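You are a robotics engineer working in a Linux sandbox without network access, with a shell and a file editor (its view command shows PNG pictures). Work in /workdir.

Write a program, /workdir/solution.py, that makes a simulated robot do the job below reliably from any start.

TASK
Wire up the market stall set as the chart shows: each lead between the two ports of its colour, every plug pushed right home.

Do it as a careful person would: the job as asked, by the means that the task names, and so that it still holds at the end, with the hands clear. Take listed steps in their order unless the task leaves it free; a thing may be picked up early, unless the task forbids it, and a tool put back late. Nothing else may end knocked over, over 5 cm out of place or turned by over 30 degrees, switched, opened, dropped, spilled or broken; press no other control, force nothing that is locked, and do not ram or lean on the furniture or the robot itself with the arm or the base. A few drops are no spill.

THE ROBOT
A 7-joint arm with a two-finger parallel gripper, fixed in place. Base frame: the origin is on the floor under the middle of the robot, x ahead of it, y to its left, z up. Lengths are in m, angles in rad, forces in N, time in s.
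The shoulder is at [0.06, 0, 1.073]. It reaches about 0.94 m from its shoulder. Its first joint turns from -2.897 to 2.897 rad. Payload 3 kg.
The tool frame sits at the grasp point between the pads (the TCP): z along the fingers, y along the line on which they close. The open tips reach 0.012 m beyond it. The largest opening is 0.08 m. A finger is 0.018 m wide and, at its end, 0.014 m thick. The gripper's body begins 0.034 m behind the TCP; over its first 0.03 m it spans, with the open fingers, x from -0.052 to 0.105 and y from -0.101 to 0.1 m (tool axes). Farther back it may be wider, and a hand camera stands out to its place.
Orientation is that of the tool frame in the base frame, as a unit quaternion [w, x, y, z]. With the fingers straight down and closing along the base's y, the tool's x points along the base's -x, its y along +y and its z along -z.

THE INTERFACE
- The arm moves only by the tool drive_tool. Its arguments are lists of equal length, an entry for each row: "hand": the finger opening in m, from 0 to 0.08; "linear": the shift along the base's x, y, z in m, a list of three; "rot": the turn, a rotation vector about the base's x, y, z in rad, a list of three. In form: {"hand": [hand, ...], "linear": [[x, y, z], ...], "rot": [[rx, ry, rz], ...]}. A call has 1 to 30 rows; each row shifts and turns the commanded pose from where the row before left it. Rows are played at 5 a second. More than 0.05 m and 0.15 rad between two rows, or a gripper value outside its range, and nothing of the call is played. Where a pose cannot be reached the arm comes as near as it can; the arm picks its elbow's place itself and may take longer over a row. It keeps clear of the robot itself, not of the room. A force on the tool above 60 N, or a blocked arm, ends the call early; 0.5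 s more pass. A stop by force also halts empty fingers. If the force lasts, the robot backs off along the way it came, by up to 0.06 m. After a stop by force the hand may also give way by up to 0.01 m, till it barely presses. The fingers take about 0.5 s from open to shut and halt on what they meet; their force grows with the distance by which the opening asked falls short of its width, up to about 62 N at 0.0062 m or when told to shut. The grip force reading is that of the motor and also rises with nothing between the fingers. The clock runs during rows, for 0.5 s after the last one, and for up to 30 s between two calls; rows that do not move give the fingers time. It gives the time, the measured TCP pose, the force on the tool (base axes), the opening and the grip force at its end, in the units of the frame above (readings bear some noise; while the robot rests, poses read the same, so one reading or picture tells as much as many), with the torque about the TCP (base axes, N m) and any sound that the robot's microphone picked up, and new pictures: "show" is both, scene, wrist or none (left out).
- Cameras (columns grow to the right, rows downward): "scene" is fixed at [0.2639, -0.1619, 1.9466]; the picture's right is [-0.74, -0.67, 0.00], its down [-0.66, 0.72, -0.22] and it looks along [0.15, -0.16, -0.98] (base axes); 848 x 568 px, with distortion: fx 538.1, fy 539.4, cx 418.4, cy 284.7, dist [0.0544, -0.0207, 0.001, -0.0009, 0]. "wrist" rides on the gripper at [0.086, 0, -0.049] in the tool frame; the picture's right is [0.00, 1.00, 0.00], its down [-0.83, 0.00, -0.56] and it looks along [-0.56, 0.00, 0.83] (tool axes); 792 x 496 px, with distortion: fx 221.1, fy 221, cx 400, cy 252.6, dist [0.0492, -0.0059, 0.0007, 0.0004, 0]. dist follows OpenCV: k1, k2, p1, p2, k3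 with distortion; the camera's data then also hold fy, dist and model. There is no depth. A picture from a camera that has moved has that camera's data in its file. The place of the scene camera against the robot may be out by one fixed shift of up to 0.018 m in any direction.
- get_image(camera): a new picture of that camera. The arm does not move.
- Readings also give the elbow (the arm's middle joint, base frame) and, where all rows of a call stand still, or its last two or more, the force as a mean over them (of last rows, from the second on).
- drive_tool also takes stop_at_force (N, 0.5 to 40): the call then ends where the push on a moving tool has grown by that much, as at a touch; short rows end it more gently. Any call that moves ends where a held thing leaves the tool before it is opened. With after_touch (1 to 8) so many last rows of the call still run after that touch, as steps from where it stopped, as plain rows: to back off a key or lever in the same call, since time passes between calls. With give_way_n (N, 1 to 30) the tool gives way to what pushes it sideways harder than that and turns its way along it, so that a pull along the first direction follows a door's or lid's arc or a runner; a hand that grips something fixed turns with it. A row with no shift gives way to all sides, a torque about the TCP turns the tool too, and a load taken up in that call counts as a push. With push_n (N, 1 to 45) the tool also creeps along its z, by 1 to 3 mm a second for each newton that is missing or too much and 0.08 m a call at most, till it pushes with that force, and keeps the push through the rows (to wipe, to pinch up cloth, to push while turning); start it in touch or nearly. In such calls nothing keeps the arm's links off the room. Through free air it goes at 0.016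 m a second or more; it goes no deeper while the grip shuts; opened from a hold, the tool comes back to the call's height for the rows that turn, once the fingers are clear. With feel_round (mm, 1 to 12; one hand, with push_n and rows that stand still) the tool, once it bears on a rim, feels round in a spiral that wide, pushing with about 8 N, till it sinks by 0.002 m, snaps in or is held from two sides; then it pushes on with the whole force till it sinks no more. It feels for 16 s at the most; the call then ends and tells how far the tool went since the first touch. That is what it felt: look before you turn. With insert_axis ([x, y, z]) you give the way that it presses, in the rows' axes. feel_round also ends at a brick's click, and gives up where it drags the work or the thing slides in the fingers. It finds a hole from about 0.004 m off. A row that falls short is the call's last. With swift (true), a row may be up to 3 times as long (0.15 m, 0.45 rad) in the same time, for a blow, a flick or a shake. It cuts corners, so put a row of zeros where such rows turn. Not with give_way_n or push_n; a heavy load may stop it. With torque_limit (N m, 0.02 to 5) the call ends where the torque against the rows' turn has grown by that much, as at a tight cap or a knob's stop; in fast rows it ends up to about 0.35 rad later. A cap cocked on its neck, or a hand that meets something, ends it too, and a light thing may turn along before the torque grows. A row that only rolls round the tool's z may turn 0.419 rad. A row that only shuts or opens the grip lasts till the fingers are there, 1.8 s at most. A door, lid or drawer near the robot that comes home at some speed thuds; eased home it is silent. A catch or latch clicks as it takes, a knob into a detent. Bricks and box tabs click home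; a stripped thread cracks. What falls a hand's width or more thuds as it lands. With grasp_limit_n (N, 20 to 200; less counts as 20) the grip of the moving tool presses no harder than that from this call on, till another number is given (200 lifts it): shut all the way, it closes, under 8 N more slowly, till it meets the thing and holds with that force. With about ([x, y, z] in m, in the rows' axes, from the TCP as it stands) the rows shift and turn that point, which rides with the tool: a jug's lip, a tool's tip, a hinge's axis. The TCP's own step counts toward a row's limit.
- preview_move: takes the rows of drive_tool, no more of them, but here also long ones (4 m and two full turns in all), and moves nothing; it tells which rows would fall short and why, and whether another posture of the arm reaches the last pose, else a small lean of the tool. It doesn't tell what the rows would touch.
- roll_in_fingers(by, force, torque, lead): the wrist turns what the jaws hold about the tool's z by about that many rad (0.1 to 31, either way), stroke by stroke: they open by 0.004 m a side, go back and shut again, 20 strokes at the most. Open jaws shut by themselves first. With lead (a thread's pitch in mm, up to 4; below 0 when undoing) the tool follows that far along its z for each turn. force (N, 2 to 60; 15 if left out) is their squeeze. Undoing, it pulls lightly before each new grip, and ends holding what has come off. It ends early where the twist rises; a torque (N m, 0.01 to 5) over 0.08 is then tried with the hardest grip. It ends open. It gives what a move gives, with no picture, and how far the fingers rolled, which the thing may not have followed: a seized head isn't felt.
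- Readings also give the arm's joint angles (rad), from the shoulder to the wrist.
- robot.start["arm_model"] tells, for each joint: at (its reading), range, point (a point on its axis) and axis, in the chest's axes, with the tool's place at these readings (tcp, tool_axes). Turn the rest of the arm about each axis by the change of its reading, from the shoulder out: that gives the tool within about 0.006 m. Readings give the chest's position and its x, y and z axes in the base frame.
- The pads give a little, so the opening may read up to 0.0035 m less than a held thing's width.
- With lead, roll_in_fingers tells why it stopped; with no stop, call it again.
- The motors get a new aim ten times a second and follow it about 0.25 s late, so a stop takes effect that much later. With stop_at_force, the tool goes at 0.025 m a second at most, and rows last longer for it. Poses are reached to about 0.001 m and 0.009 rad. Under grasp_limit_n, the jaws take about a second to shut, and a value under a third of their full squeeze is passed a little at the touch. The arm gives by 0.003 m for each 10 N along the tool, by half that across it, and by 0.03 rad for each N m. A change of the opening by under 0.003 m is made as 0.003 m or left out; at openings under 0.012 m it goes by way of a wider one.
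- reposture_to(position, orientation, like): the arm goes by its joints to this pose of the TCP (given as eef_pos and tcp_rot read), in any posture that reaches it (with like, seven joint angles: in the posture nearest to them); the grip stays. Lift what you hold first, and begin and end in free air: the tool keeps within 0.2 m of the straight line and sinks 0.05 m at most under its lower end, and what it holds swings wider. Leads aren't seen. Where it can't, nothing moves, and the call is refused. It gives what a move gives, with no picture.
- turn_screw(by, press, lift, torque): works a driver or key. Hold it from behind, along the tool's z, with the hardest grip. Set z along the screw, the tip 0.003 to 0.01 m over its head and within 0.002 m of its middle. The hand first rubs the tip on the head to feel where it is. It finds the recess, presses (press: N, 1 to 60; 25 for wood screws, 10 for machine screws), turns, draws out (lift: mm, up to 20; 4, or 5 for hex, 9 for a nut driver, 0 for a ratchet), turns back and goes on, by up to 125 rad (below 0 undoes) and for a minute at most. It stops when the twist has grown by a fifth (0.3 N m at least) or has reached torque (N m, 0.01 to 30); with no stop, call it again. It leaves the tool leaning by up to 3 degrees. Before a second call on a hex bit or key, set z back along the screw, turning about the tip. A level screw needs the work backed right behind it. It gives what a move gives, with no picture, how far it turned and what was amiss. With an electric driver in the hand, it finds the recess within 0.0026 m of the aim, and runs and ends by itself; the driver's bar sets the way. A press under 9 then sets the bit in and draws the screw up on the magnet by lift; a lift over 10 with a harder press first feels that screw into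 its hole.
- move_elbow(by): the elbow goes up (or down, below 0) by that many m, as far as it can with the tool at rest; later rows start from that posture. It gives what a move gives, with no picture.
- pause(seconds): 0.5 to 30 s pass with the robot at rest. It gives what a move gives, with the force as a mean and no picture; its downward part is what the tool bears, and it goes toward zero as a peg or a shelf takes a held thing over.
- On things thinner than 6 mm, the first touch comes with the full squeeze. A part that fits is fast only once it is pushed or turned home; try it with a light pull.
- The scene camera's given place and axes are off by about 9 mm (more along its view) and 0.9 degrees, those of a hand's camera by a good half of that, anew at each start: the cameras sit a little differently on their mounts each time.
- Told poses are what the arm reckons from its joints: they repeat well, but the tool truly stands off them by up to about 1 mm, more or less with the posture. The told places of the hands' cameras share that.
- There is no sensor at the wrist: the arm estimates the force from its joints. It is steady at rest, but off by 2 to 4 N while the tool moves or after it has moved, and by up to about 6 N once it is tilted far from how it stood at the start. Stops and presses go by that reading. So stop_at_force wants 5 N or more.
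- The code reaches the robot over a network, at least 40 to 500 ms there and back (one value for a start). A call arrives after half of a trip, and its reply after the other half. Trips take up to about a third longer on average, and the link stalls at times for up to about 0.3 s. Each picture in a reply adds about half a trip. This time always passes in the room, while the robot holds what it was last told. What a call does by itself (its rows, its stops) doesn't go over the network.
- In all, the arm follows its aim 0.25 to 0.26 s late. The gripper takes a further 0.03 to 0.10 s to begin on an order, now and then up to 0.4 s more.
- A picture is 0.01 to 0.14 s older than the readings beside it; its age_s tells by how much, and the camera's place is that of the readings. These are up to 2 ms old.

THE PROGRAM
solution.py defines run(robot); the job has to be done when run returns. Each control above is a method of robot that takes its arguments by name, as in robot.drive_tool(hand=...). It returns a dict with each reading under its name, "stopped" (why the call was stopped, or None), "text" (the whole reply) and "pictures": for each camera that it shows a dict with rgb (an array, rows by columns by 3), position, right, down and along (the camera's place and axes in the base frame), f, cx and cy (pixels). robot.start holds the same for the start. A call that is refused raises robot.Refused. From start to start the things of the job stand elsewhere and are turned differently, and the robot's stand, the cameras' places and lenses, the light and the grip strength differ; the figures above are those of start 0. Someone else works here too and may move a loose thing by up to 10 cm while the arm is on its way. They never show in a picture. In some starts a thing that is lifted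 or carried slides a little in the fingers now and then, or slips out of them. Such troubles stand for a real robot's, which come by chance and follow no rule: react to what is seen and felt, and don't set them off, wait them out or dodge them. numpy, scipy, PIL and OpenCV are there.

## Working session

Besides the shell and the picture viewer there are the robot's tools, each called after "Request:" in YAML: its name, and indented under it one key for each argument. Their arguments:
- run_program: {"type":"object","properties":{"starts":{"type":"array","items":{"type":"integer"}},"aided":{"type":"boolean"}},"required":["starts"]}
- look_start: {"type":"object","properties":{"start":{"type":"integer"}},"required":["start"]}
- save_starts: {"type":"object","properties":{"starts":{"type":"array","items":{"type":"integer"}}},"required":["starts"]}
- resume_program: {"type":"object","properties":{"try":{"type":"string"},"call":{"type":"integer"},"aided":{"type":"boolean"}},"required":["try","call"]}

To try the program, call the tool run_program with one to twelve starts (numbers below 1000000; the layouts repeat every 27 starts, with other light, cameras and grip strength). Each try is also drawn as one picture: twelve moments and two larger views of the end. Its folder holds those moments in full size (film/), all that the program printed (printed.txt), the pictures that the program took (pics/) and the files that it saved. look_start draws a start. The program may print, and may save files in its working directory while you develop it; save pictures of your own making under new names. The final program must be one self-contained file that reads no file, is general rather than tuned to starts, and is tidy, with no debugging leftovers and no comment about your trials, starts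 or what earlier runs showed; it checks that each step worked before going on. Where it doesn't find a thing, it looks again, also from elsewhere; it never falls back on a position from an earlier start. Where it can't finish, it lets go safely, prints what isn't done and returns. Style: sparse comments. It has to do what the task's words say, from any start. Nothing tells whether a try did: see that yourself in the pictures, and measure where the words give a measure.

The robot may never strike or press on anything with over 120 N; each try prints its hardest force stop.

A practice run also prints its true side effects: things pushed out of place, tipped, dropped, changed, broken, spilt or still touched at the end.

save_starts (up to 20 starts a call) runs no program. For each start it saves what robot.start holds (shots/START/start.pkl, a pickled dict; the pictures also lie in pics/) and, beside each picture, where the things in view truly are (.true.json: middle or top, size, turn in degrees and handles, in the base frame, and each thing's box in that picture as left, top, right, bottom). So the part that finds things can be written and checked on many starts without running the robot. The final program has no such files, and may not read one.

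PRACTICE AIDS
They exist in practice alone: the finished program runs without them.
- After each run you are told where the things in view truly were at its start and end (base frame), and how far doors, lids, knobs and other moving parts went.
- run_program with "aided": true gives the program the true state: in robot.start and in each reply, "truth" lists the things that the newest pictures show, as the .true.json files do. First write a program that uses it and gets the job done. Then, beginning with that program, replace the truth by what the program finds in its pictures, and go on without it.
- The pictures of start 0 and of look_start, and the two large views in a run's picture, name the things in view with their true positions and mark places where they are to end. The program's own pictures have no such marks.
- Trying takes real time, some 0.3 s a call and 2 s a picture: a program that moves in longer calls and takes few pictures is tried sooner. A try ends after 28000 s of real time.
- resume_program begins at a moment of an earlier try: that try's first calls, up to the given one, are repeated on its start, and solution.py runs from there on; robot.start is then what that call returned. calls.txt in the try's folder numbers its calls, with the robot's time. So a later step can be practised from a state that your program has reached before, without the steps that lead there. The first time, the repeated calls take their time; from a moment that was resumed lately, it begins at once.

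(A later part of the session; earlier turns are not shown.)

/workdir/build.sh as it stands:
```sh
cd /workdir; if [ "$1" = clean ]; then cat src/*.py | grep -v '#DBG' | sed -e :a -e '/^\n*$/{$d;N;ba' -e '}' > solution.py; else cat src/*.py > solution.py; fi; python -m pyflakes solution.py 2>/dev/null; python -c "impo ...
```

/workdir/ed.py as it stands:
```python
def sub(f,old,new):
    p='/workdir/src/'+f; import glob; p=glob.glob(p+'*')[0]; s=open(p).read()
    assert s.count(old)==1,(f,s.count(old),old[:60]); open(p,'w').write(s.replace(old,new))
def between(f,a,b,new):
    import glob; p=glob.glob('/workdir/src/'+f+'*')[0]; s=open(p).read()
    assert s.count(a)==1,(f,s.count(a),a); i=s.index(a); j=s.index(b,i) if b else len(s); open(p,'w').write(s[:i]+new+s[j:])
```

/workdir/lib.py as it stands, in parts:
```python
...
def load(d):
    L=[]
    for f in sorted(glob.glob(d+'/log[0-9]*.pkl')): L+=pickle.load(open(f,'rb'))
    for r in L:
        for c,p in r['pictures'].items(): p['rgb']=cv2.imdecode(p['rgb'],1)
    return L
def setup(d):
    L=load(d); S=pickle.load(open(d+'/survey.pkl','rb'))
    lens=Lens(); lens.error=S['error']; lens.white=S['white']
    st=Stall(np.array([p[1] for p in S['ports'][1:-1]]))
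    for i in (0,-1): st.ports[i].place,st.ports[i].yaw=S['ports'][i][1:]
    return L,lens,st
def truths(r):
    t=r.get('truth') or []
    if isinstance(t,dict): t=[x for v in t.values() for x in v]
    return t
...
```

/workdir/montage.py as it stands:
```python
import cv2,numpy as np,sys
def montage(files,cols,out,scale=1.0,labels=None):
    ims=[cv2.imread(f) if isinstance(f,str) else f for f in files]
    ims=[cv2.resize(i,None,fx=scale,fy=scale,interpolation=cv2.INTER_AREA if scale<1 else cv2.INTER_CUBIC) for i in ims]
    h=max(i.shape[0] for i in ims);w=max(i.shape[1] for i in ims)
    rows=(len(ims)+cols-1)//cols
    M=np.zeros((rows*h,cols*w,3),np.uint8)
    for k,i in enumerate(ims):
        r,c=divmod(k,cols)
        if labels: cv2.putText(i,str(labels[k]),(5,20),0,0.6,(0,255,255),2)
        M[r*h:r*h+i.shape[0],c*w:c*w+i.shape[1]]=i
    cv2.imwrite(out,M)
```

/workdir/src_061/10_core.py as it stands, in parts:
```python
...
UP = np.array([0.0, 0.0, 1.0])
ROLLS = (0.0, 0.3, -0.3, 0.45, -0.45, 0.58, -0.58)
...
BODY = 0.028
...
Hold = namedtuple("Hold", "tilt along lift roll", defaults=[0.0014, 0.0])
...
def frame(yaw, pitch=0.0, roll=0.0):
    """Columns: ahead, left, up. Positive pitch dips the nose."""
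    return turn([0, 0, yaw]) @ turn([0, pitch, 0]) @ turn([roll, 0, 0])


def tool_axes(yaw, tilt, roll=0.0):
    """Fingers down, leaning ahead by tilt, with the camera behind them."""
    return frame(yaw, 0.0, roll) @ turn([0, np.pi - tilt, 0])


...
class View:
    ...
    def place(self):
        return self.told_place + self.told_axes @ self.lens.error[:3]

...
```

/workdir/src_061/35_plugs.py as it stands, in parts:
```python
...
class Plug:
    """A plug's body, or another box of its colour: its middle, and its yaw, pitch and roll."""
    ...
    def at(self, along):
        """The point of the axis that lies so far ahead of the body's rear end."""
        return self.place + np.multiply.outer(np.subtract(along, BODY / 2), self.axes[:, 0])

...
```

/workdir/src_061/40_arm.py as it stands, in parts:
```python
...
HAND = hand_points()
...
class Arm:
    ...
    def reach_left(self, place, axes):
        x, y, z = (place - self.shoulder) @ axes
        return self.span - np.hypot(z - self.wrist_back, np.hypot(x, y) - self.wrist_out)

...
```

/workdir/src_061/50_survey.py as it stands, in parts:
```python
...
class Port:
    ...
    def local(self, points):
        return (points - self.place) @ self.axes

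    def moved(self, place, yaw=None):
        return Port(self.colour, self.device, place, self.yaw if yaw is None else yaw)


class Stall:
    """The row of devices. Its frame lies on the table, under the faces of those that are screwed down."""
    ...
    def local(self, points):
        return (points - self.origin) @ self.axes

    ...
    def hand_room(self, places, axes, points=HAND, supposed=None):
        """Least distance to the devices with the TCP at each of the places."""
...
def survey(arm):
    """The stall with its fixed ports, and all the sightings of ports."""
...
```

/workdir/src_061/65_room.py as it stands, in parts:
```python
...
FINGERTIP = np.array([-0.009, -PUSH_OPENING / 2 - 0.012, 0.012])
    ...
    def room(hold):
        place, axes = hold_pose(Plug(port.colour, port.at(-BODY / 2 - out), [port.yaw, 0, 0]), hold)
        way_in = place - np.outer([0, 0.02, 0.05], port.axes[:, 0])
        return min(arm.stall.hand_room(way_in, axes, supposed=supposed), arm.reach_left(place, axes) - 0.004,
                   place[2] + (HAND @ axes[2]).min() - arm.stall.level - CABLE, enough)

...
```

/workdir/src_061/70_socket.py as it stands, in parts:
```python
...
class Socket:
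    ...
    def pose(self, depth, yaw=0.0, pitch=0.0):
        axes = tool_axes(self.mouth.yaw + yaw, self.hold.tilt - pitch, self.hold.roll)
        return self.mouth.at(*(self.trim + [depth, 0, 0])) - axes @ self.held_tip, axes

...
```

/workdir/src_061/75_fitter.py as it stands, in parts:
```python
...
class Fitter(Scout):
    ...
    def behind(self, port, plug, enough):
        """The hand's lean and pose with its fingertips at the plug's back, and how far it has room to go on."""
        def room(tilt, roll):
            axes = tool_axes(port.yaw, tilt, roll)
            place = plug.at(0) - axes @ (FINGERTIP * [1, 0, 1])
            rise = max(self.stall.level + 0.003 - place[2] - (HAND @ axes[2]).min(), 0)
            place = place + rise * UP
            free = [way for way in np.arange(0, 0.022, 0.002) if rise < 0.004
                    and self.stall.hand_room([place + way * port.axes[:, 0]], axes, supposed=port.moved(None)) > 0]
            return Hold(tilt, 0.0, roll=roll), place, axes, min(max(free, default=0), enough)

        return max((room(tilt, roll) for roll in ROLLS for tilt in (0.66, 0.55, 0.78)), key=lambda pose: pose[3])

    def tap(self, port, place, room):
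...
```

```bash
cd /workdir; grep -n "seat red" -m3 runs/062_start3024/dbg.txt; awk 'NR>=45 && NR<=125' runs/062_start3024/dbg.txt | cut -c1-170
```

```text
84:  seat red 4.9 m1.00 1.00 [-4.9 -0.1  0.6]
99:  seat red 4.8 m1.00 1.00 [-4.8 -0.1  0.5]
114:  seat red 4.7 m1.00 1.00 [-4.7 -0.3  0.4]
  plug [-215.8 -202.7    1.5] [8.4 2.4 3.5] 1.0
  grips D25 Dk4 trace 18
   preview every row is in reach
   #30 t=185.3 [ 0.2444 -0.3192  0.7835] err [ 0.   0.1 -0.2] F [ 0.3 -0.1  0.5] w 0.024 0.0   
   #31 t=186.8 [ 0.2449 -0.3189  0.7639] err [0.5 0.5 0.1] F [-0.2 -1.4  1.5] w 0.024 0.0   
   #32 t=188.7 [ 0.2445 -0.3194  0.7637] err [ 0.1 -0.  -0.1] F [ 0.27 -1.05  0.15] w 0.0111 30.5   
   #33 t=201.2 [ 0.293  -0.5366  0.8343] err [0.6 0.2 0.3] F [-0.24 -0.34  0.64] w 0.0111 30.8 P  
  sight [] []
   #34 t=206.4 [ 0.2433 -0.6064  0.8349] err [0.3 0.1 0.9] F [ 0.63  1.44 -0.24] w 0.0111 31.0 P  
  sight [[0.01, -0.09]] [[-0.9, -0.2, 0.2]]
  held [-0.07  0.3  -0.01] [-0.   1.3] 0.66
   #35 t=210.5 [ 0.2853 -0.6104  0.7957] err [0.4 0.3 0.1] F [-0.7  1.4  0.5] w 0.0111 30.7   
   #36 t=211.6 [ 0.288  -0.615   0.7957] err [0.7 0.2 0.1] F [0.5 0.7 0.4] w 0.0111 30.0   
      d=-3.0 [-2.8  0.3  0. ] -0.5 0.5 -0.6 
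   #37 t=212.7 [ 0.2897 -0.6191  0.7951] err [ 0.   0.  -0.5] F [1.4 0.3 0.9] w 0.0111 30.2   
      d=1.7 [ 1.5 -0.6 -0.7] -0.8 -0.5 -0.5 
   #38 t=213.6 [ 0.2904 -0.6208  0.7953] err [-0.2 -0.3 -0.3] F [0.6 0.4 0.5] w 0.0111 30.9   
      d=3.4 [ 3.3 -0.9 -0.5] -0.3 0.1 -0.1 
   #39 t=214.6 [ 0.2916 -0.6211  0.7953] err [-0.5  1.6 -0.3] F [-0.9  3.4 -1.8] w 0.0111 30.8   
      d=6.0 [ 4.2 -0.  -0.6] 3.0 -0.4 2.2 
   #40 t=215.5 [ 0.2932 -0.6227  0.7952] err [-0.3  2.1 -0.4] F [-2.   5.2 -0.6] w 0.0111 30.9   
      d=8.6 [ 6.4  0.5 -0.7] 5.1 -0.5 1.0 
   #41 t=216.4 [ 0.2939 -0.6237  0.7955] err [-0.8  2.9 -0.1] F [-3.6  9.2 -0.5] w 0.0111 30.4   
      d=10.7 [ 7.6  0.5 -0.5] 9.3 -1.4 0.9 
   #42 t=217.3 [ 0.2947 -0.6252  0.7958] err [-0.7  2.3  0.2] F [-4.8  8.9  0. ] w 0.0111 30.3   
      d=11.9 [ 9.3  0.3 -0.1] 9.8 -0.2 0.4 
   #43 t=218.2 [ 0.2955 -0.6262  0.7959] err [-0.5  2.3  0.3] F [-6.4  9.2  0.2] w 0.0111 30.5   
      d=13.1 [10.6  0.4 -0. ] 10.9 1.0 0.2 
   #44 t=219.3 [ 0.2956 -0.6259  0.7958] err [ 0.3 -1.1  0.2] F [-1.6 -3.  -0.5] w 0.0111 30.4   
      d=9.6 [10.5  0.4  0.1] -1.9 3.8 0.9 
   #45 t=220.3 [ 0.2953 -0.6259  0.7958] err [2.4 0.6 0.2] F [2.4 0.  0.9] w 0.0111 30.5   
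      d=9.6 [10.3  0.4  0.1] -1.6 -1.2 -0.5 
   #46 t=221.2 [ 0.2953 -0.6259  0.7958] err [ 1.2 -0.2  0.2] F [ 1.9 -0.1  1.2] w 0.0111 30.3   
      d=9.6 [10.3  0.4  0.1] -1.4 -0.7 -0.8 
   #47 t=222.1 [ 0.2954 -0.6258  0.7958] err [0.1 0.1 0. ] F [-0.4 -0.1  1.2] w 0.0111 30.6   
   #48 t=223.4 [ 0.2954 -0.6258  0.7958] err [ 0.1  0.1 -0. ] F [-0.75 -0.27  0.97] w 0.0201 0.0   
   #49 t=225.1 [ 0.2705 -0.6302  0.8307] err [ 0.2 -0.  -0.4] F [-0.2 -0.3  0.5] w 0.0201 0.0   
   #50 t=235.2 [ 0.3041 -0.5309  0.8837] err [ 0.4 -0.1 -0.3] F [-0.64 -0.71  0.57] w 0.0601 0.0 P  
   #51 t=242.0 [ 0.2436 -0.6435  0.8839] err [-0.1 -0.2 -0.1] F [-0.02 -0.77  0.29] w 0.0601 0.1 P  
  seat red 4.9 m1.00 1.00 [-4.9 -0.1  0.6]
   #52 t=248.1 [ 0.2816 -0.6264  0.8142] err [ 0.1 -0.2  0.1] F [ 0.   -0.83  0.64] w 0.0221 0.0 P  
   #53 t=250.1 [ 0.2956 -0.6218  0.7932] err [ 0.6 -0.1  0.1] F [-1.8 -0.8  1.9] w 0.0221 0.0   
   #54 t=252.0 [ 0.2954 -0.6217  0.7933] err [ 0.4 -0.   0.2] F [-1.16 -0.8   1.74] w 0.0111 30.4   
   #55 t=253.0 [ 0.2955 -0.6217  0.7933] err [-1.6  1.9  0.6] F [-5.3  6.   1.8] w 0.0111 30.2   
      d=7.7 [ 5.2 -0.2  0.5] 8.0 -0.4 -0.1 
   #56 t=253.9 [ 0.2956 -0.6218  0.7933] err [-2.2  2.8  0.6] F [-7.6  7.9  2.2] w 0.0111 30.4   
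      d=8.9 [ 5.3 -0.1  0.5] 10.8 0.5 -0.5 
   #57 t=254.8 [ 0.2968 -0.6233  0.7931] err [-1.7  2.3  0.4] F [-6.3  8.3  1.5] w 0.0111 29.7   
      d=10.1 [7.2 0.  0.3] 10.4 -0.8 0.2 
   #58 t=255.7 [ 0.2968 -0.6232  0.793 ] err [ 0.   0.1 -0.1] F [-1.   0.4  0. ] w 0.0111 30.3   
   #59 t=257.2 [ 0.2968 -0.6233  0.793 ] err [ 0.  -0.  -0.1] F [-1.4  -0.3  -0.03] w 0.0201 0.0   
   #60 t=258.9 [ 0.2715 -0.6277  0.8287] err [-0.3 -0.2  0.3] F [-0.1 -1.2 -1.3] w 0.0201 0.2   
   #61 t=269.1 [ 0.3061 -0.5326  0.8843] err [0.2 0.4 0.3] F [ 0.12  0.06 -0.38] w 0.0601 0.0 P  
   #62 t=275.9 [ 0.2459 -0.6451  0.8839] err [ 0.1  0.2 -0.1] F [ 0.15 -0.73  0.6 ] w 0.0601 0.0 P  
  seat red 4.8 m1.00 1.00 [-4.8 -0.1  0.5]
   #63 t=282.0 [ 0.2806 -0.6231  0.814 ] err [ 0.3 -0.  -0.2] F [-0.47 -0.47  0.78] w 0.0219 0.2 P  
   #64 t=284.0 [ 0.2938 -0.6193  0.7933] err [ 0.2 -0.5 -0.1] F [-1.  -1.3  0.4] w 0.0219 0.1   
   #65 t=285.9 [ 0.2936 -0.6193  0.7935] err [ 0.  -0.5  0.1] F [-0.96 -1.17  0.34] w 0.0108 32.4   
   #66 t=286.9 [ 0.2937 -0.6193  0.7933] err [-1.6  1.9  0.5] F [-5.4  6.4  2.8] w 0.0108 32.6   
      d=7.8 [ 5.3 -0.2  0.3] 8.8 -0.5 -2.5 
   #67 t=287.8 [ 0.2937 -0.6193  0.7935] err [-2.3  2.9  0.7] F [-7.6  7.6  1.2] w 0.0108 32.1   
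      d=9.0 [ 5.3 -0.3  0.4] 11.0 0.7 -0.9 
   #68 t=288.8 [ 0.2953 -0.6207  0.7936] err [-1.4  2.5  0.8] F [-4.7  6.3  1.5] w 0.0108 32.1   
      d=10.2 [7.4 0.3 0.5] 8.3 -1.0 -1.2 
   #69 t=289.7 [ 0.2954 -0.6205  0.7935] err [ 0.1  0.2 -0.1] F [-0.7 -0.3  0.8] w 0.0108 32.4   
   #70 t=291.2 [ 0.2953 -0.6205  0.7935] err [ 0.   0.2 -0.1] F [-0.1  -0.82  0.58] w 0.0198 0.0   
   #71 t=293.1 [ 0.2703 -0.6243  0.8288] err [ 0.2 -0.1  0.3] F [-0.3 -1.8  1.5] w 0.0198 0.1   
   #72 t=303.2 [ 0.3076 -0.5346  0.8844] err [-0.  -0.4  0.4] F [-0.89 -1.13  0.56] w 0.0598 0.1 P  
   #73 t=309.9 [ 0.2475 -0.6457  0.8837] err [ 0.4  0.3 -0.3] F [ 0.97 -0.57  0.49] w 0.0598 0.1 P  
  seat red 4.7 m1.00 1.00 [-4.7 -0.3  0.4]
   #74 t=316.0 [ 0.282  -0.6239  0.8143] err [0.4 0.3 0.3] F [ 0.46 -1.74  0.56] w 0.0217 0.1 P  
   #75 t=318.0 [ 0.2951 -0.6204  0.7932] err [ 0.2 -0.1  0.4] F [-0.3 -0.6  0.1] w 0.0217 0.1   
   #76 t=319.8 [ 0.2951 -0.6203  0.7933] err [ 0.2 -0.   0.5] F [-0.28 -0.38 -0.02] w 0.0109 31.9   
   #77 t=320.7 [ 0.2951 -0.6204  0.7934] err [-1.7  1.8  0.6] F [-4.1  5.1  1. ] w 0.0109 32.0   
      d=7.9 [ 5.4 -0.3  0.4] 6.7 0.2 -1.0 
   #78 t=321.6 [ 0.2965 -0.622   0.7936] err [-1.2  1.6  0.8] F [-5.1  6.7  2.4] w 0.0108 31.9   
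      d=9.5 [7.5 0.1 0.5] 8.6 0.1 -2.4 
   #79 t=322.5 [ 0.2966 -0.6218  0.7935] err [ 0.1  0.2 -0.1] F [-0.4 -1.4  0.6] w 0.0108 32.2   
   #80 t=324.0 [ 0.2966 -0.6218  0.7935] err [ 0.1  0.2 -0.1] F [-0.4  -1.48  0.56] w 0.0198 0.0   
   #81 t=325.8 [ 0.2715 -0.6255  0.8284] err [ 0.2 -0.1 -0.1] F [ 0.5 -1.3  1.5] w 0.0198 0.0   
   #82 t=335.6 [ 0.3026 -0.5281  0.8841] err [-0.1 -0.2  0.1] F [-1.04 -0.08  0.99] w 0.0598 0.0 P  
```

```bash
cd /workdir && cat t62.py | head -40; grep -n "loose red" runs/062_start3024/dbg.txt; cat > t65.py <<'E'
from lib import *
L,lens,st=setup('runs/062_start3024')
class A: pass
p=st.ports[-1]; print('modem', st.local(st.ports[-2].place)*1e3)
for i in (50,330,380):
    for j in range(i,0,-1):
        dev=[x for x in truths(L[j]) if 'battery' in x['name']]
        if dev: break
    dev=dev[0]; yaw=np.radians(dev['yaw']+90); c=np.array(dev['centre']); q=c+frame(yaw)@[-0.1,0.043,0]; p.place=np.r_[q[:2],p.place[2]]; p.yaw=yaw
    print(j,st.local(p.place)*1e3,np.degrees(yaw-st.yaw))
    plug=Plug('red',p.at(-BODY/2-0.0045),[p.yaw,0,0])
    for dyaw in (0,0.1,0.2):
      for tilt in (0.4,0.55,0.66,0.78):
        o=[]
        for roll in (0,0.3,0.45,0.58,0.7):
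            axes=tool_axes(p.yaw+dyaw,tilt,roll); place=plug.at(0)-axes@(FINGERTIP*[1,0,1])
            rise=max(st.level+0.003-place[2]-(HAND@axes[2]).min(),0); place=place+rise*UP
            r=[st.hand_room([place+w*p.axes[:,0]],axes,supposed=p.moved(None)) for w in (0,0.012,0.02)]
            o.append('r%.2f up%.0f %s'%(roll,rise*1e3,np.round(np.array(r)*1e3,1)))
        print('  ',dyaw,tilt,' | '.join(o))
E
python t65.py
```

```text
from lib import *
import re,time
class R:
    Refused=Exception
def dbg(*a): print(*a,end=' | ')
import lib; lib.dbg=dbg; seen=set()
for d in sorted(glob.glob('runs/05[26]*')+glob.glob('runs/04[67]*'))[::-1]:
    lay=int(d.split('start')[1])%27
    if lay in seen: continue
    seen.add(lay)
    txt=open(d+'/dbg.txt').read()
    S=pickle.load(open(d+'/survey.pkl','rb')); st=Stall(np.array([p[1] for p in S['ports'][1:-1]]))
    for i,c in ((0,'orange'),(-1,'red')):
        v=list(map(float,re.findall(r'-?\d+\.?\d*',re.search('loose %s.*'%c,txt)[0])))
        st.ports[i].place,st.ports[i].yaw=st.at(*np.array(v[1:4])/1e3),st.yaw+np.radians(v[4])
    r=R(); r.start=pickle.load(open(d+'/log00.pkl','rb'))[0]; r.start['pictures']={}
    arm=Arm(r); arm.stall=st; f=Fitter(arm,st)
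    for p,nb in ((st.ports[-1],st.ports[-2]),(st.ports[0],st.ports[1])):
        e=LooseEnd(f,p,nb)
        if e.would_do(p,0.003):
            if p.device=='battery':
                st.put(p,p.at(0.008),p.yaw); rm=f.tap_pose(p,Plug('red',p.at(-0.019),[p.yaw,0,0]))[2]
                if rm<0.019: print(lay,'nopush tap room',rm,has_room(arm,p,0))
            continue
        t=time.time(); print(lay,np.round(st.local(p.place)[:2]*1e3),round(np.degrees(p.yaw-st.yaw)),end=' ')
        plan=e.plan_push(0.014,0.75) or e.plan_push(0.004,1.05)
        if plan and p.device=='battery':
            q=shifted(p,*plan[2:]); st.put(p,q.at(0.008),q.yaw); print('tap',f.tap_pose(p,Plug('red',p.at(-0.019),[p.yaw,0,0]))[2],end=' ')
        print('reach %.3f'%arm.reach_left(*at_handle(p)),'%.0fs'%(time.time()-t))
21:loose red 1 [  61.3 -351.9   39.7] -10.494019095772325
23:loose red 2 [  59.9 -352.    40.3] -10.81520996517774
31:loose red 1 [  66.  -361.3   40.2] -7.0064118593565095
33:loose red 2 [  65.7 -361.4   40.3] -6.965408681941021
modem [   0.0016 -264.9945   40.0583]
50 [  69.0715 -357.8507   40.2989] -7.0440604904943855
   0 0.4 r0.00 up0 [-24.  -24.8 -24.7] | r0.30 up0 [-10.8 -15.8 -15.5] | r0.45 up0 [-4.9 -5.7 -5.7] | r0.58 up0 [1.1 2.8 3.5] | r0.70 up1 [11.7 14.2 14.7]
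   0 0.55 r0.00 up0 [-24.1 -24.5 -24.9] | r0.30 up0 [-17.7 -16.7 -20.7] | r0.45 up0 [-11.7 -10.5  -9.9] | r0.58 up0 [-3.6 -2.4 -1.6] | r0.70 up5 [ 8.8 10.6 11.3]
   0 0.66 r0.00 up0 [-24.9 -24.6 -24.9] | r0.30 up0 [-11.7 -17.9 -22. ] | r0.45 up0 [-14.1 -11.9 -14.5] | r0.58 up0 [-5.6 -5.8 -5.8] | r0.70 up9 [7.9 7.7 8.3]
   0 0.78 r0.00 up0 [-20.3 -24.8 -25. ] | r0.30 up0 [-12.7 -19.1 -22.8] | r0.45 up0 [-10.5 -17.  -17.7] | r0.58 up2 [-6.  -8.3 -9.3] | r0.70 up13 [7.3 4.1 4.7]
   0.1 0.4 r0.00 up0 [-24.6 -24.3 -24.1] | r0.30 up0 [-12.2 -12.3 -14.8] | r0.45 up0 [-6.  -4.3 -4.3] | r0.58 up0 [4.3 4.8 5.5] | r0.70 up1 [15.  16.7 17.5]
   0.1 0.55 r0.00 up0 [-22.1 -24.7 -24.7] | r0.30 up0 [-14.2 -12.7 -16.3] | r0.45 up0 [-8.4 -7.  -8.2] | r0.58 up0 [ 1.2 -0.4  0.5] | r0.70 up5 [13.9 12.  14.1]
   0.1 0.66 r0.00 up0 [-16.9 -24.7 -24.5] | r0.30 up0 [ -9.2 -16.7 -17.5] | r0.45 up0 [ -9.3 -11.8 -12.3] | r0.58 up0 [-0.4 -4.9 -3.6] | r0.70 up9 [13.5  9.  11.6]
   0.1 0.78 r0.00 up0 [-11.5 -23.4 -24.6] | r0.30 up0 [-10.4 -14.2 -17.9] | r0.45 up0 [ -7.8 -15.1 -13.5] | r0.58 up2 [-0.5 -8.4 -6.5] | r0.70 up13 [13.1  6.2  8.2]
   0.2 0.4 r0.00 up0 [-21.1 -24.9 -24.5] | r0.30 up0 [-13.9  -8.6 -12.3] | r0.45 up0 [-2.3 -2.6 -2.6] | r0.58 up0 [8.4 6.1 8.1] | r0.70 up1 [19.4 18.1 20.4]
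   0.2 0.55 r0.00 up0 [-14.2 -24.6 -24.2] | r0.30 up0 [ -9.6 -16.  -12. ] | r0.45 up0 [-3.9 -9.2 -6.4] | r0.58 up0 [6.  0.9 2.6] | r0.70 up5 [18.9 15.  16.4]
   0.2 0.66 r0.00 up0 [ -9.5 -20.5 -25. ] | r0.30 up0 [ -8.  -12.7 -16. ] | r0.45 up0 [ -4.4 -10.8  -8.8] | r0.58 up0 [ 4.8 -1.4 -1.5] | r0.70 up9 [18.9 13.2 13.2]
   0.2 0.78 r0.00 up0 [ -4.4 -15.3 -22.3] | r0.30 up0 [ -4.5 -11.4 -13.4] | r0.45 up0 [ -4.2 -10.9  -9.4] | r0.58 up2 [ 5.1 -2.2 -6.4] | r0.70 up13 [19.  11.8 10.1]
330 [  74.3747 -357.3371   40.2989] -8.044060490494386
   0 0.4 r0.00 up0 [-24.3 -24.5 -22.5] | r0.30 up0 [-13.6 -15.8 -15.8] | r0.45 up0 [-7.  -5.9 -5.7] | r0.58 up0 [1.4 2.  1.9] | r0.70 up1 [12.  13.2 12.4]
   0 0.55 r0.00 up0 [-24.9 -24.7 -24.5] | r0.30 up0 [-14.7 -20.9 -20.9] | r0.45 up0 [ -8.2 -11.4 -10.9] | r0.58 up0 [-3.4 -3.4 -2.7] | r0.70 up5 [7.1 9.8 8.8]
   0 0.66 r0.00 up0 [-23.8 -24.9 -24.7] | r0.30 up0 [-15.3 -21.  -23.4] | r0.45 up0 [-14.1 -14.5 -14.5] | r0.58 up0 [-7.7 -7.5 -6.4] | r0.70 up9 [3.9 6.7 7.3]
   0 0.78 r0.00 up0 [-25.  -25.  -24.9] | r0.30 up0 [-15.7 -22.8 -24.5] | r0.45 up0 [-14.  -16.7 -18.8] | r0.58 up2 [-11.3 -10.1 -10.3] | r0.70 up13 [1.9 3.3 3.7]
   0.1 0.4 r0.00 up0 [-23.  -24.9 -24.9] | r0.30 up0 [ -9.5 -14.8 -14.8] | r0.45 up0 [-4.8 -5.2 -4.3] | r0.58 up0 [2.4 4.  4.6] | r0.70 up1 [13.1 15.6 16.2]
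   0.1 0.55 r0.00 up0 [-24.8 -23.9 -25. ] | r0.30 up0 [-16.8 -16.3 -19.5] | r0.45 up0 [-10.6  -9.9  -9.7] | r0.58 up0 [-3.  -1.6 -0.9] | r0.70 up5 [ 9.9 12.3 13.1]
   0.1 0.66 r0.00 up0 [-23.7 -24.7 -24.9] | r0.30 up0 [-11.7 -16.5 -20.8] | r0.45 up0 [-13.8 -11.  -12.6] | r0.58 up0 [-5.2 -4.9 -4. ] | r0.70 up9 [ 8.6  9.8 10.4]
   0.1 0.78 r0.00 up0 [-18.4 -24.8 -24.7] | r0.30 up0 [-12.3 -16.9 -21.6] | r0.45 up0 [-11.7 -15.5 -16.6] | r0.58 up2 [-5.7 -7.6 -7.6] | r0.70 up13 [7.8 6.3 7. ]
   0.2 0.4 r0.00 up0 [-24.7 -24.7 -24.9] | r0.30 up0 [-11.5 -11.5 -13.6] | r0.45 up0 [-5.4 -3.8 -2.7] | r0.58 up0 [5.2 6.5 7.2] | r0.70 up1 [16.2 18.5 19.3]
   0.2 0.55 r0.00 up0 [-20.7 -24.9 -24.3] | r0.30 up0 [-14.9 -11.5 -16. ] | r0.45 up0 [-7.8 -6.6 -7.7] | r0.58 up0 [1.9 0.5 1.4] | r0.70 up5 [14.8 14.2 16.2]
   0.2 0.66 r0.00 up0 [-15.7 -24.9 -24.4] | r0.30 up0 [ -9.2 -17.6 -15.6] | r0.45 up0 [ -8.9 -10.6 -10.7] | r0.58 up0 [ 0.2 -3.5 -1.5] | r0.70 up9 [14.2 11.2 13.8]
   0.2 0.78 r0.00 up0 [-10.7 -21.8 -25. ] | r0.30 up0 [ -9.9 -12.7 -15.9] | r0.45 up0 [ -8.8 -12.1 -11.3] | r0.58 up2 [ 0.  -7.3 -4.4] | r0.70 up13 [13.8  8.3 10.7]
380 [  82.5281 -362.7559   40.2989] -6.044060490494384
   0 0.4 r0.00 up0 [-24.5 -24.7 -17.4] | r0.30 up0 [-14.7 -13.6 -12.7] | r0.45 up0 [-4.3 -4.  -3.1] | r0.58 up0 [5.5 6.5 7. ] | r0.70 up1 [17.5 18.4 19. ]
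   0 0.55 r0.00 up0 [-24.2 -25.  -22.2] | r0.30 up0 [-16.6 -18.5 -17.9] | r0.45 up0 [-8.5 -8.2 -8.2] | r0.58 up0 [0.  0.5 0.5] | r0.70 up5 [13.8 14.7 15. ]
   0 0.66 r0.00 up0 [-24.9 -24.9 -24.4] | r0.30 up0 [-17.9 -22.7 -21.9] | r0.45 up0 [-12.1 -12.3 -11.6] | r0.58 up0 [-3.6 -3.6 -3.2] | r0.70 up9 [10.8 11.7 11.8]
   0 0.78 r0.00 up0 [-24.5 -24.8 -24.7] | r0.30 up0 [-19.  -24.8 -24.1] | r0.45 up0 [-14.8 -15.9 -15.9] | r0.58 up2 [-6.5 -6.8 -6.8] | r0.70 up13 [7.2 8.1 8.5]
   0.1 0.4 r0.00 up0 [-24.6 -24.8 -23.9] | r0.30 up0 [-12.3 -12.6 -12.3] | r0.45 up0 [-2.6 -2.6 -2.1] | r0.58 up0 [7.9 8.8 9.3] | r0.70 up1 [19.8 21.1 21.7]
   0.1 0.55 r0.00 up0 [-25.  -24.6 -24.8] | r0.30 up0 [-12.6 -17.2 -16.4] | r0.45 up0 [-6.9 -6.4 -6.4] | r0.58 up0 [2.1 2.8 3.2] | r0.70 up5 [15.2 17.9 18.5]
   0.1 0.66 r0.00 up0 [-24.5 -25.  -25. ] | r0.30 up0 [-17.4 -19.4 -20.4] | r0.45 up0 [-10.2 -10.2  -9.4] | r0.58 up0 [-2.9 -1.5 -0.7] | r0.70 up9 [12.2 15.1 15.8]
   0.1 0.78 r0.00 up0 [-23.1 -24.1 -25. ] | r0.30 up0 [-14.1 -19.8 -24.5] | r0.45 up0 [-10.7 -13.3 -13.3] | r0.58 up2 [-6.8 -4.4 -3.9] | r0.70 up13 [ 9.2 11.7 12.2]
   0.2 0.4 r0.00 up0 [-24.9 -23.8 -24.8] | r0.30 up0 [ -8.6 -11.3 -10.8] | r0.45 up0 [-0.9 -0.9 -0.5] | r0.58 up0 [ 8.7 11.4 12.1] | r0.70 up1 [21.3 24.1 24.7]
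   0.2 0.55 r0.00 up0 [-23.4 -24.3 -23.9] | r0.30 up0 [-12.9 -13.8 -15. ] | r0.45 up0 [-6.5 -4.2 -4.2] | r0.58 up0 [3.2 6.1 6.6] | r0.70 up5 [18.1 21.2 21.9]
   0.2 0.66 r0.00 up0 [-19.6 -24.7 -24.7] | r0.30 up0 [-12.9 -15.3 -18.4] | r0.45 up0 [-6.5 -7.7 -6.9] | r0.58 up0 [0.7 1.7 2.3] | r0.70 up9 [16.2 17.8 19.6]
   0.2 0.78 r0.00 up0 [-15.2 -23.8 -24.4] | r0.30 up0 [-11.3 -15.7 -18.7] | r0.45 up0 [ -6.5  -9.9 -11.4] | r0.58 up2 [-0.3 -1.7 -0.7] | r0.70 up13 [14.4 14.4 16.6]
```

```bash
cd /workdir && python - <<'E'
from ed import *
sub('75','''            free = [way for way in np.arange(0, 0.022, 0.002) if rise < 0.004
                    and self.stall.hand_room([place + way * port.axes[:, 0]], axes, supposed=port.moved(None)) > 0]
            return Hold(tilt, 0.0, roll=roll), place, axes, min(max(free, default=0), enough)

        return max((room(tilt, roll) for roll in ROLLS for tilt in (0.66, 0.55, 0.78)), key=lambda pose: pose[3])
''','''            for way in np.arange(-0.03, 0.024, 0.002):
                if rise > 0.004 or self.stall.hand_room([place + way * port.axes[:, 0]], axes, HAND, port.moved(None)) < 0.002:
                    break
            return Hold(tilt, 0.0, roll=roll), place, axes, min(way - 0.002, enough)

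        poses = (room(tilt, roll) for roll in (*ROLLS, 0.66, -0.66) for tilt in (0.66, 0.55, 0.78, 0.42))
        return max(poses, key=lambda pose: pose[3])
''')
E
sh build.sh; cat > t66.py <<'E'
from lib import *
import time
class R:
    Refused=Exception
seen=set()
for d in sorted(glob.glob('runs/06[12]*')+glob.glob('runs/05[68]*')):
    S=pickle.load(open(d+'/survey.pkl','rb')); st=Stall(np.array([p[1] for p in S['ports'][1:-1]]))
    for i in (0,-1): st.ports[i].place,st.ports[i].yaw=S['ports'][i][1:]
    r=R(); r.start=pickle.load(open(d+'/log00.pkl','rb'))[0]; r.start['pictures']={}
    arm=Arm(r); arm.stall=st; f=Fitter(arm,st); o=[]
    for p in st.ports: p.filled=True
    t=time.time()
    for k in (0,1,8,9):
        p=st.ports[k]; p.filled=False
        h,pl,ax,rm=f.behind(p,Plug(p.colour,p.at(-0.019),[p.yaw,0,0]),0.02 if k in(0,9) else 0.01)
        o.append('%d: %.2f %.2f %2.0f re%3.0f'%(k,h.tilt,h.roll,rm*1e3,1e3*arm.reach_left(pl+0.02*p.axes[:,0],ax))); p.filled=True
    print(d[5:],' | '.join(o),'%.1fs'%(time.time()-t))
E
python t66.py | awk '!seen[substr($0,14,80)]++' | cut -c1-130
```

```text
2071 solution.py
056_start2027 0: 0.66 0.00 20 re 54 | 1: 0.66 0.00 10 re103 | 8: 0.66 0.00 10 re199 | 9: 0.55 0.66 20 re 65 2.6s
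056_start2032 0: 0.66 0.00 20 re 14 | 1: 0.66 0.00 10 re 65 | 8: 0.66 0.00 10 re255 | 9: 0.78 0.58 -14 re194 2.5s
056_start2038 0: 0.66 0.00 20 re 29 | 1: 0.66 0.00 10 re127 | 8: 0.66 0.00 10 re310 | 9: 0.66 0.00 20 re290 3.5s
056_start2039 0: 0.66 0.00 20 re 38 | 1: 0.66 0.00 10 re 94 | 8: 0.66 0.00 10 re236 | 9: 0.66 0.00 20 re189 3.4s
056_start2040 0: 0.66 0.00 20 re 12 | 1: 0.66 0.00 10 re113 | 8: 0.66 0.00 10 re248 | 9: 0.66 0.00 20 re231 3.5s
056_start2041 0: 0.66 0.00 20 re 24 | 1: 0.66 0.00 10 re 79 | 8: 0.66 0.00 10 re175 | 9: 0.66 0.00 20 re135 3.4s
056_start2043 0: 0.66 0.00 20 re  9 | 1: 0.66 0.00 10 re119 | 8: 0.66 0.00 10 re298 | 9: 0.66 0.00 20 re257 3.6s
056_start2044 0: 0.66 0.00 20 re 61 | 1: 0.66 0.00 10 re165 | 8: 0.66 0.00 10 re308 | 9: 0.55 0.58 20 re197 2.6s
056_start2045 0: 0.66 0.00 20 re 23 | 1: 0.66 0.00 10 re109 | 8: 0.66 0.00 10 re222 | 9: 0.66 0.00 20 re179 3.3s
056_start2046 0: 0.66 0.00 20 re 51 | 1: 0.66 0.00 10 re142 | 8: 0.66 0.00 10 re277 | 9: 0.66 0.00 20 re263 3.1s
056_start2047 0: 0.66 0.00 20 re171 | 1: 0.66 0.00 10 re238 | 8: 0.66 0.00 10 re163 | 9: 0.55 0.58 20 re 24 2.5s
056_start2051 0: 0.66 0.00 20 re102 | 1: 0.66 0.00 10 re157 | 8: 0.66 0.00 10 re196 | 9: 0.42 0.58 20 re 26 2.9s
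058_start2027 0: 0.66 0.00 20 re 54 | 1: 0.66 0.00 10 re103 | 8: 0.66 0.00 10 re199 | 9: 0.42 0.58 20 re 43 2.4s
058_start2032 0: 0.66 0.00 20 re 11 | 1: 0.66 0.00 10 re 65 | 8: 0.66 0.00 10 re255 | 9: 0.66 0.00 -32 re174 2.1s
058_start2033 0: 0.66 0.00 20 re 10 | 1: 0.66 0.00 10 re117 | 8: 0.66 0.00 10 re258 | 9: 0.42 0.58 20 re121 2.5s
058_start2035 0: 0.78 0.00 20 re100 | 1: 0.66 0.00 10 re184 | 8: 0.66 0.00 10 re288 | 9: 0.66 0.00 20 re278 2.7s
061_start3026 0: 0.66 0.00 20 re 54 | 1: 0.66 0.00 10 re103 | 8: 0.66 0.00 10 re198 | 9: 0.42 0.58 20 re 52 2.5s
061_start3028 0: 0.66 -0.30 20 re -1 | 1: 0.66 0.00 10 re127 | 8: 0.66 0.00 10 re277 | 9: 0.66 0.00 20 re243 3.0s
061_start3031 0: 0.66 0.00 20 re 10 | 1: 0.66 0.00 10 re 65 | 8: 0.66 0.00 10 re252 | 9: 0.78 0.58 -26 re180 2.2s
061_start3032 0: 0.66 0.00 20 re 11 | 1: 0.66 0.00 10 re118 | 8: 0.66 0.00 10 re259 | 9: 0.42 0.58 20 re125 2.9s
061_start3034 0: 0.78 0.00 20 re100 | 1: 0.66 0.00 10 re184 | 8: 0.66 0.00 10 re287 | 9: 0.66 0.00 20 re270 2.9s
061_start3036 0: 0.66 0.00 20 re 78 | 1: 0.66 0.00 10 re154 | 8: 0.66 0.00 10 re320 | 9: 0.66 0.00 20 re272 3.3s
061_start3045 0: 0.66 0.00 20 re 50 | 1: 0.66 0.00 10 re142 | 8: 0.66 0.00 10 re276 | 9: 0.66 0.00 20 re263 3.1s
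061_start3046 0: 0.66 0.00 20 re171 | 1: 0.66 0.00 10 re238 | 8: 0.66 0.00 10 re164 | 9: 0.42 0.58 20 re 12 2.6s
061_start3047 0: 0.66 0.00 20 re 29 | 1: 0.66 0.00 10 re106 | 8: 0.66 0.00 10 re266 | 9: 0.66 0.00 20 re266 3.2s
061_start3048 0: 0.66 0.00 20 re  8 | 1: 0.66 0.00 10 re 95 | 8: 0.66 0.00 10 re250 | 9: 0.66 0.00 20 re222 3.3s
061_start3049 0: 0.66 0.00 20 re 72 | 1: 0.66 0.00 10 re127 | 8: 0.66 0.00 10 re249 | 9: 0.66 0.00 20 re177 3.5s
061_start3050 0: 0.66 0.00 20 re103 | 1: 0.66 0.00 10 re158 | 8: 0.66 0.00 10 re196 | 9: 0.55 0.66 20 re 63 3.0s
062_start3024 0: 0.66 0.00 20 re 92 | 1: 0.66 0.00 10 re155 | 8: 0.66 0.00 10 re301 | 9: 0.55 0.66 20 re163 2.5s
062_start3025 0: 0.66 0.00 20 re 70 | 1: 0.66 0.00 10 re150 | 8: 0.66 0.00 10 re312 | 9: 0.66 0.00 20 re291 3.7s
062_start3027 0: 0.66 0.00 20 re 90 | 1: 0.66 0.00 10 re178 | 8: 0.66 0.00 10 re308 | 9: 0.66 0.00 20 re288 3.6s
062_start3029 0: 0.66 0.00 20 re 20 | 1: 0.66 0.00 10 re107 | 8: 0.66 0.00 10 re226 | 9: 0.42 0.58 20 re 99 3.1s
062_start3030 0: 0.66 0.00 20 re 27 | 1: 0.66 0.00 10 re134 | 8: 0.66 0.00 10 re285 | 9: 0.66 0.00 20 re237 3.2s
062_start3033 0: 0.66 0.00 20 re 94 | 1: 0.66 0.00 10 re171 | 8: 0.66 0.00 10 re279 | 9: 0.66 0.00 20 re224 3.8s
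062_start3035 0: 0.66 0.00 20 re 53 | 1: 0.66 0.00 10 re135 | 8: 0.66 0.00 10 re210 | 9: 0.66 0.00 20 re156 3.6s
062_start3037 0: 0.66 0.00 20 re 30 | 1: 0.66 0.00 10 re128 | 8: 0.66 0.00 10 re310 | 9: 0.66 0.00 20 re291 3.7s
062_start3038 0: 0.66 0.00 20 re 37 | 1: 0.66 0.00 10 re 94 | 8: 0.66 0.00 10 re236 | 9: 0.66 0.00 20 re187 3.1s
062_start3040 0: 0.66 0.00 20 re 24 | 1: 0.66 0.00 10 re 79 | 8: 0.66 0.00 10 re177 | 9: 0.66 0.00 20 re133 3.4s
062_start3041 0: 0.66 0.00 20 re  8 | 1: 0.66 0.00 10 re108 | 8: 0.66 0.00 10 re284 | 9: 0.42 0.45 20 re204 3.6s
```

```bash
cd /workdir && python - <<'E'
from ed import *
sub('75','''                if rise > 0.004 or self.stall.hand_room([place + way * port.axes[:, 0]], axes, HAND, port.moved(None)) < 0.002:
                    break
''','''                onward = place + way * port.axes[:, 0]
                if (rise > 0.004 or self.arm.reach_left(onward, axes) < 0.01
                        or self.stall.hand_room([onward], axes, supposed=port.moved(None)) < 0.002):
                    break
''')
E
sh build.sh; python t66.py | awk '!seen[substr($0,14,25)]++' | cut -c1-130 | grep -v "0: 0.66 0.00 20"; python lint.py | grep -v "unused local"
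```

```text
2073 solution.py
056_start2043 0: 0.78 0.00 20 re 14 | 1: 0.66 0.00 10 re119 | 8: 0.66 0.00 10 re298 | 9: 0.66 0.00 20 re257 3.6s
058_start2033 0: 0.78 0.00 20 re 15 | 1: 0.66 0.00 10 re117 | 8: 0.66 0.00 10 re258 | 9: 0.42 0.58 20 re121 2.6s
058_start2035 0: 0.78 0.00 20 re100 | 1: 0.66 0.00 10 re184 | 8: 0.66 0.00 10 re288 | 9: 0.66 0.00 20 re278 3.2s
061_start3028 0: 0.78 -0.30 18 re 10 | 1: 0.66 0.00 10 re127 | 8: 0.66 0.00 10 re277 | 9: 0.66 0.00 20 re243 2.7s
062_start3041 0: 0.78 0.00 20 re 13 | 1: 0.66 0.00 10 re108 | 8: 0.66 0.00 10 re284 | 9: 0.42 0.45 20 re204 2.7s
undefined set()
unused set()
unread attrs {'off', 'grown', 'score'}
long lines 0
```

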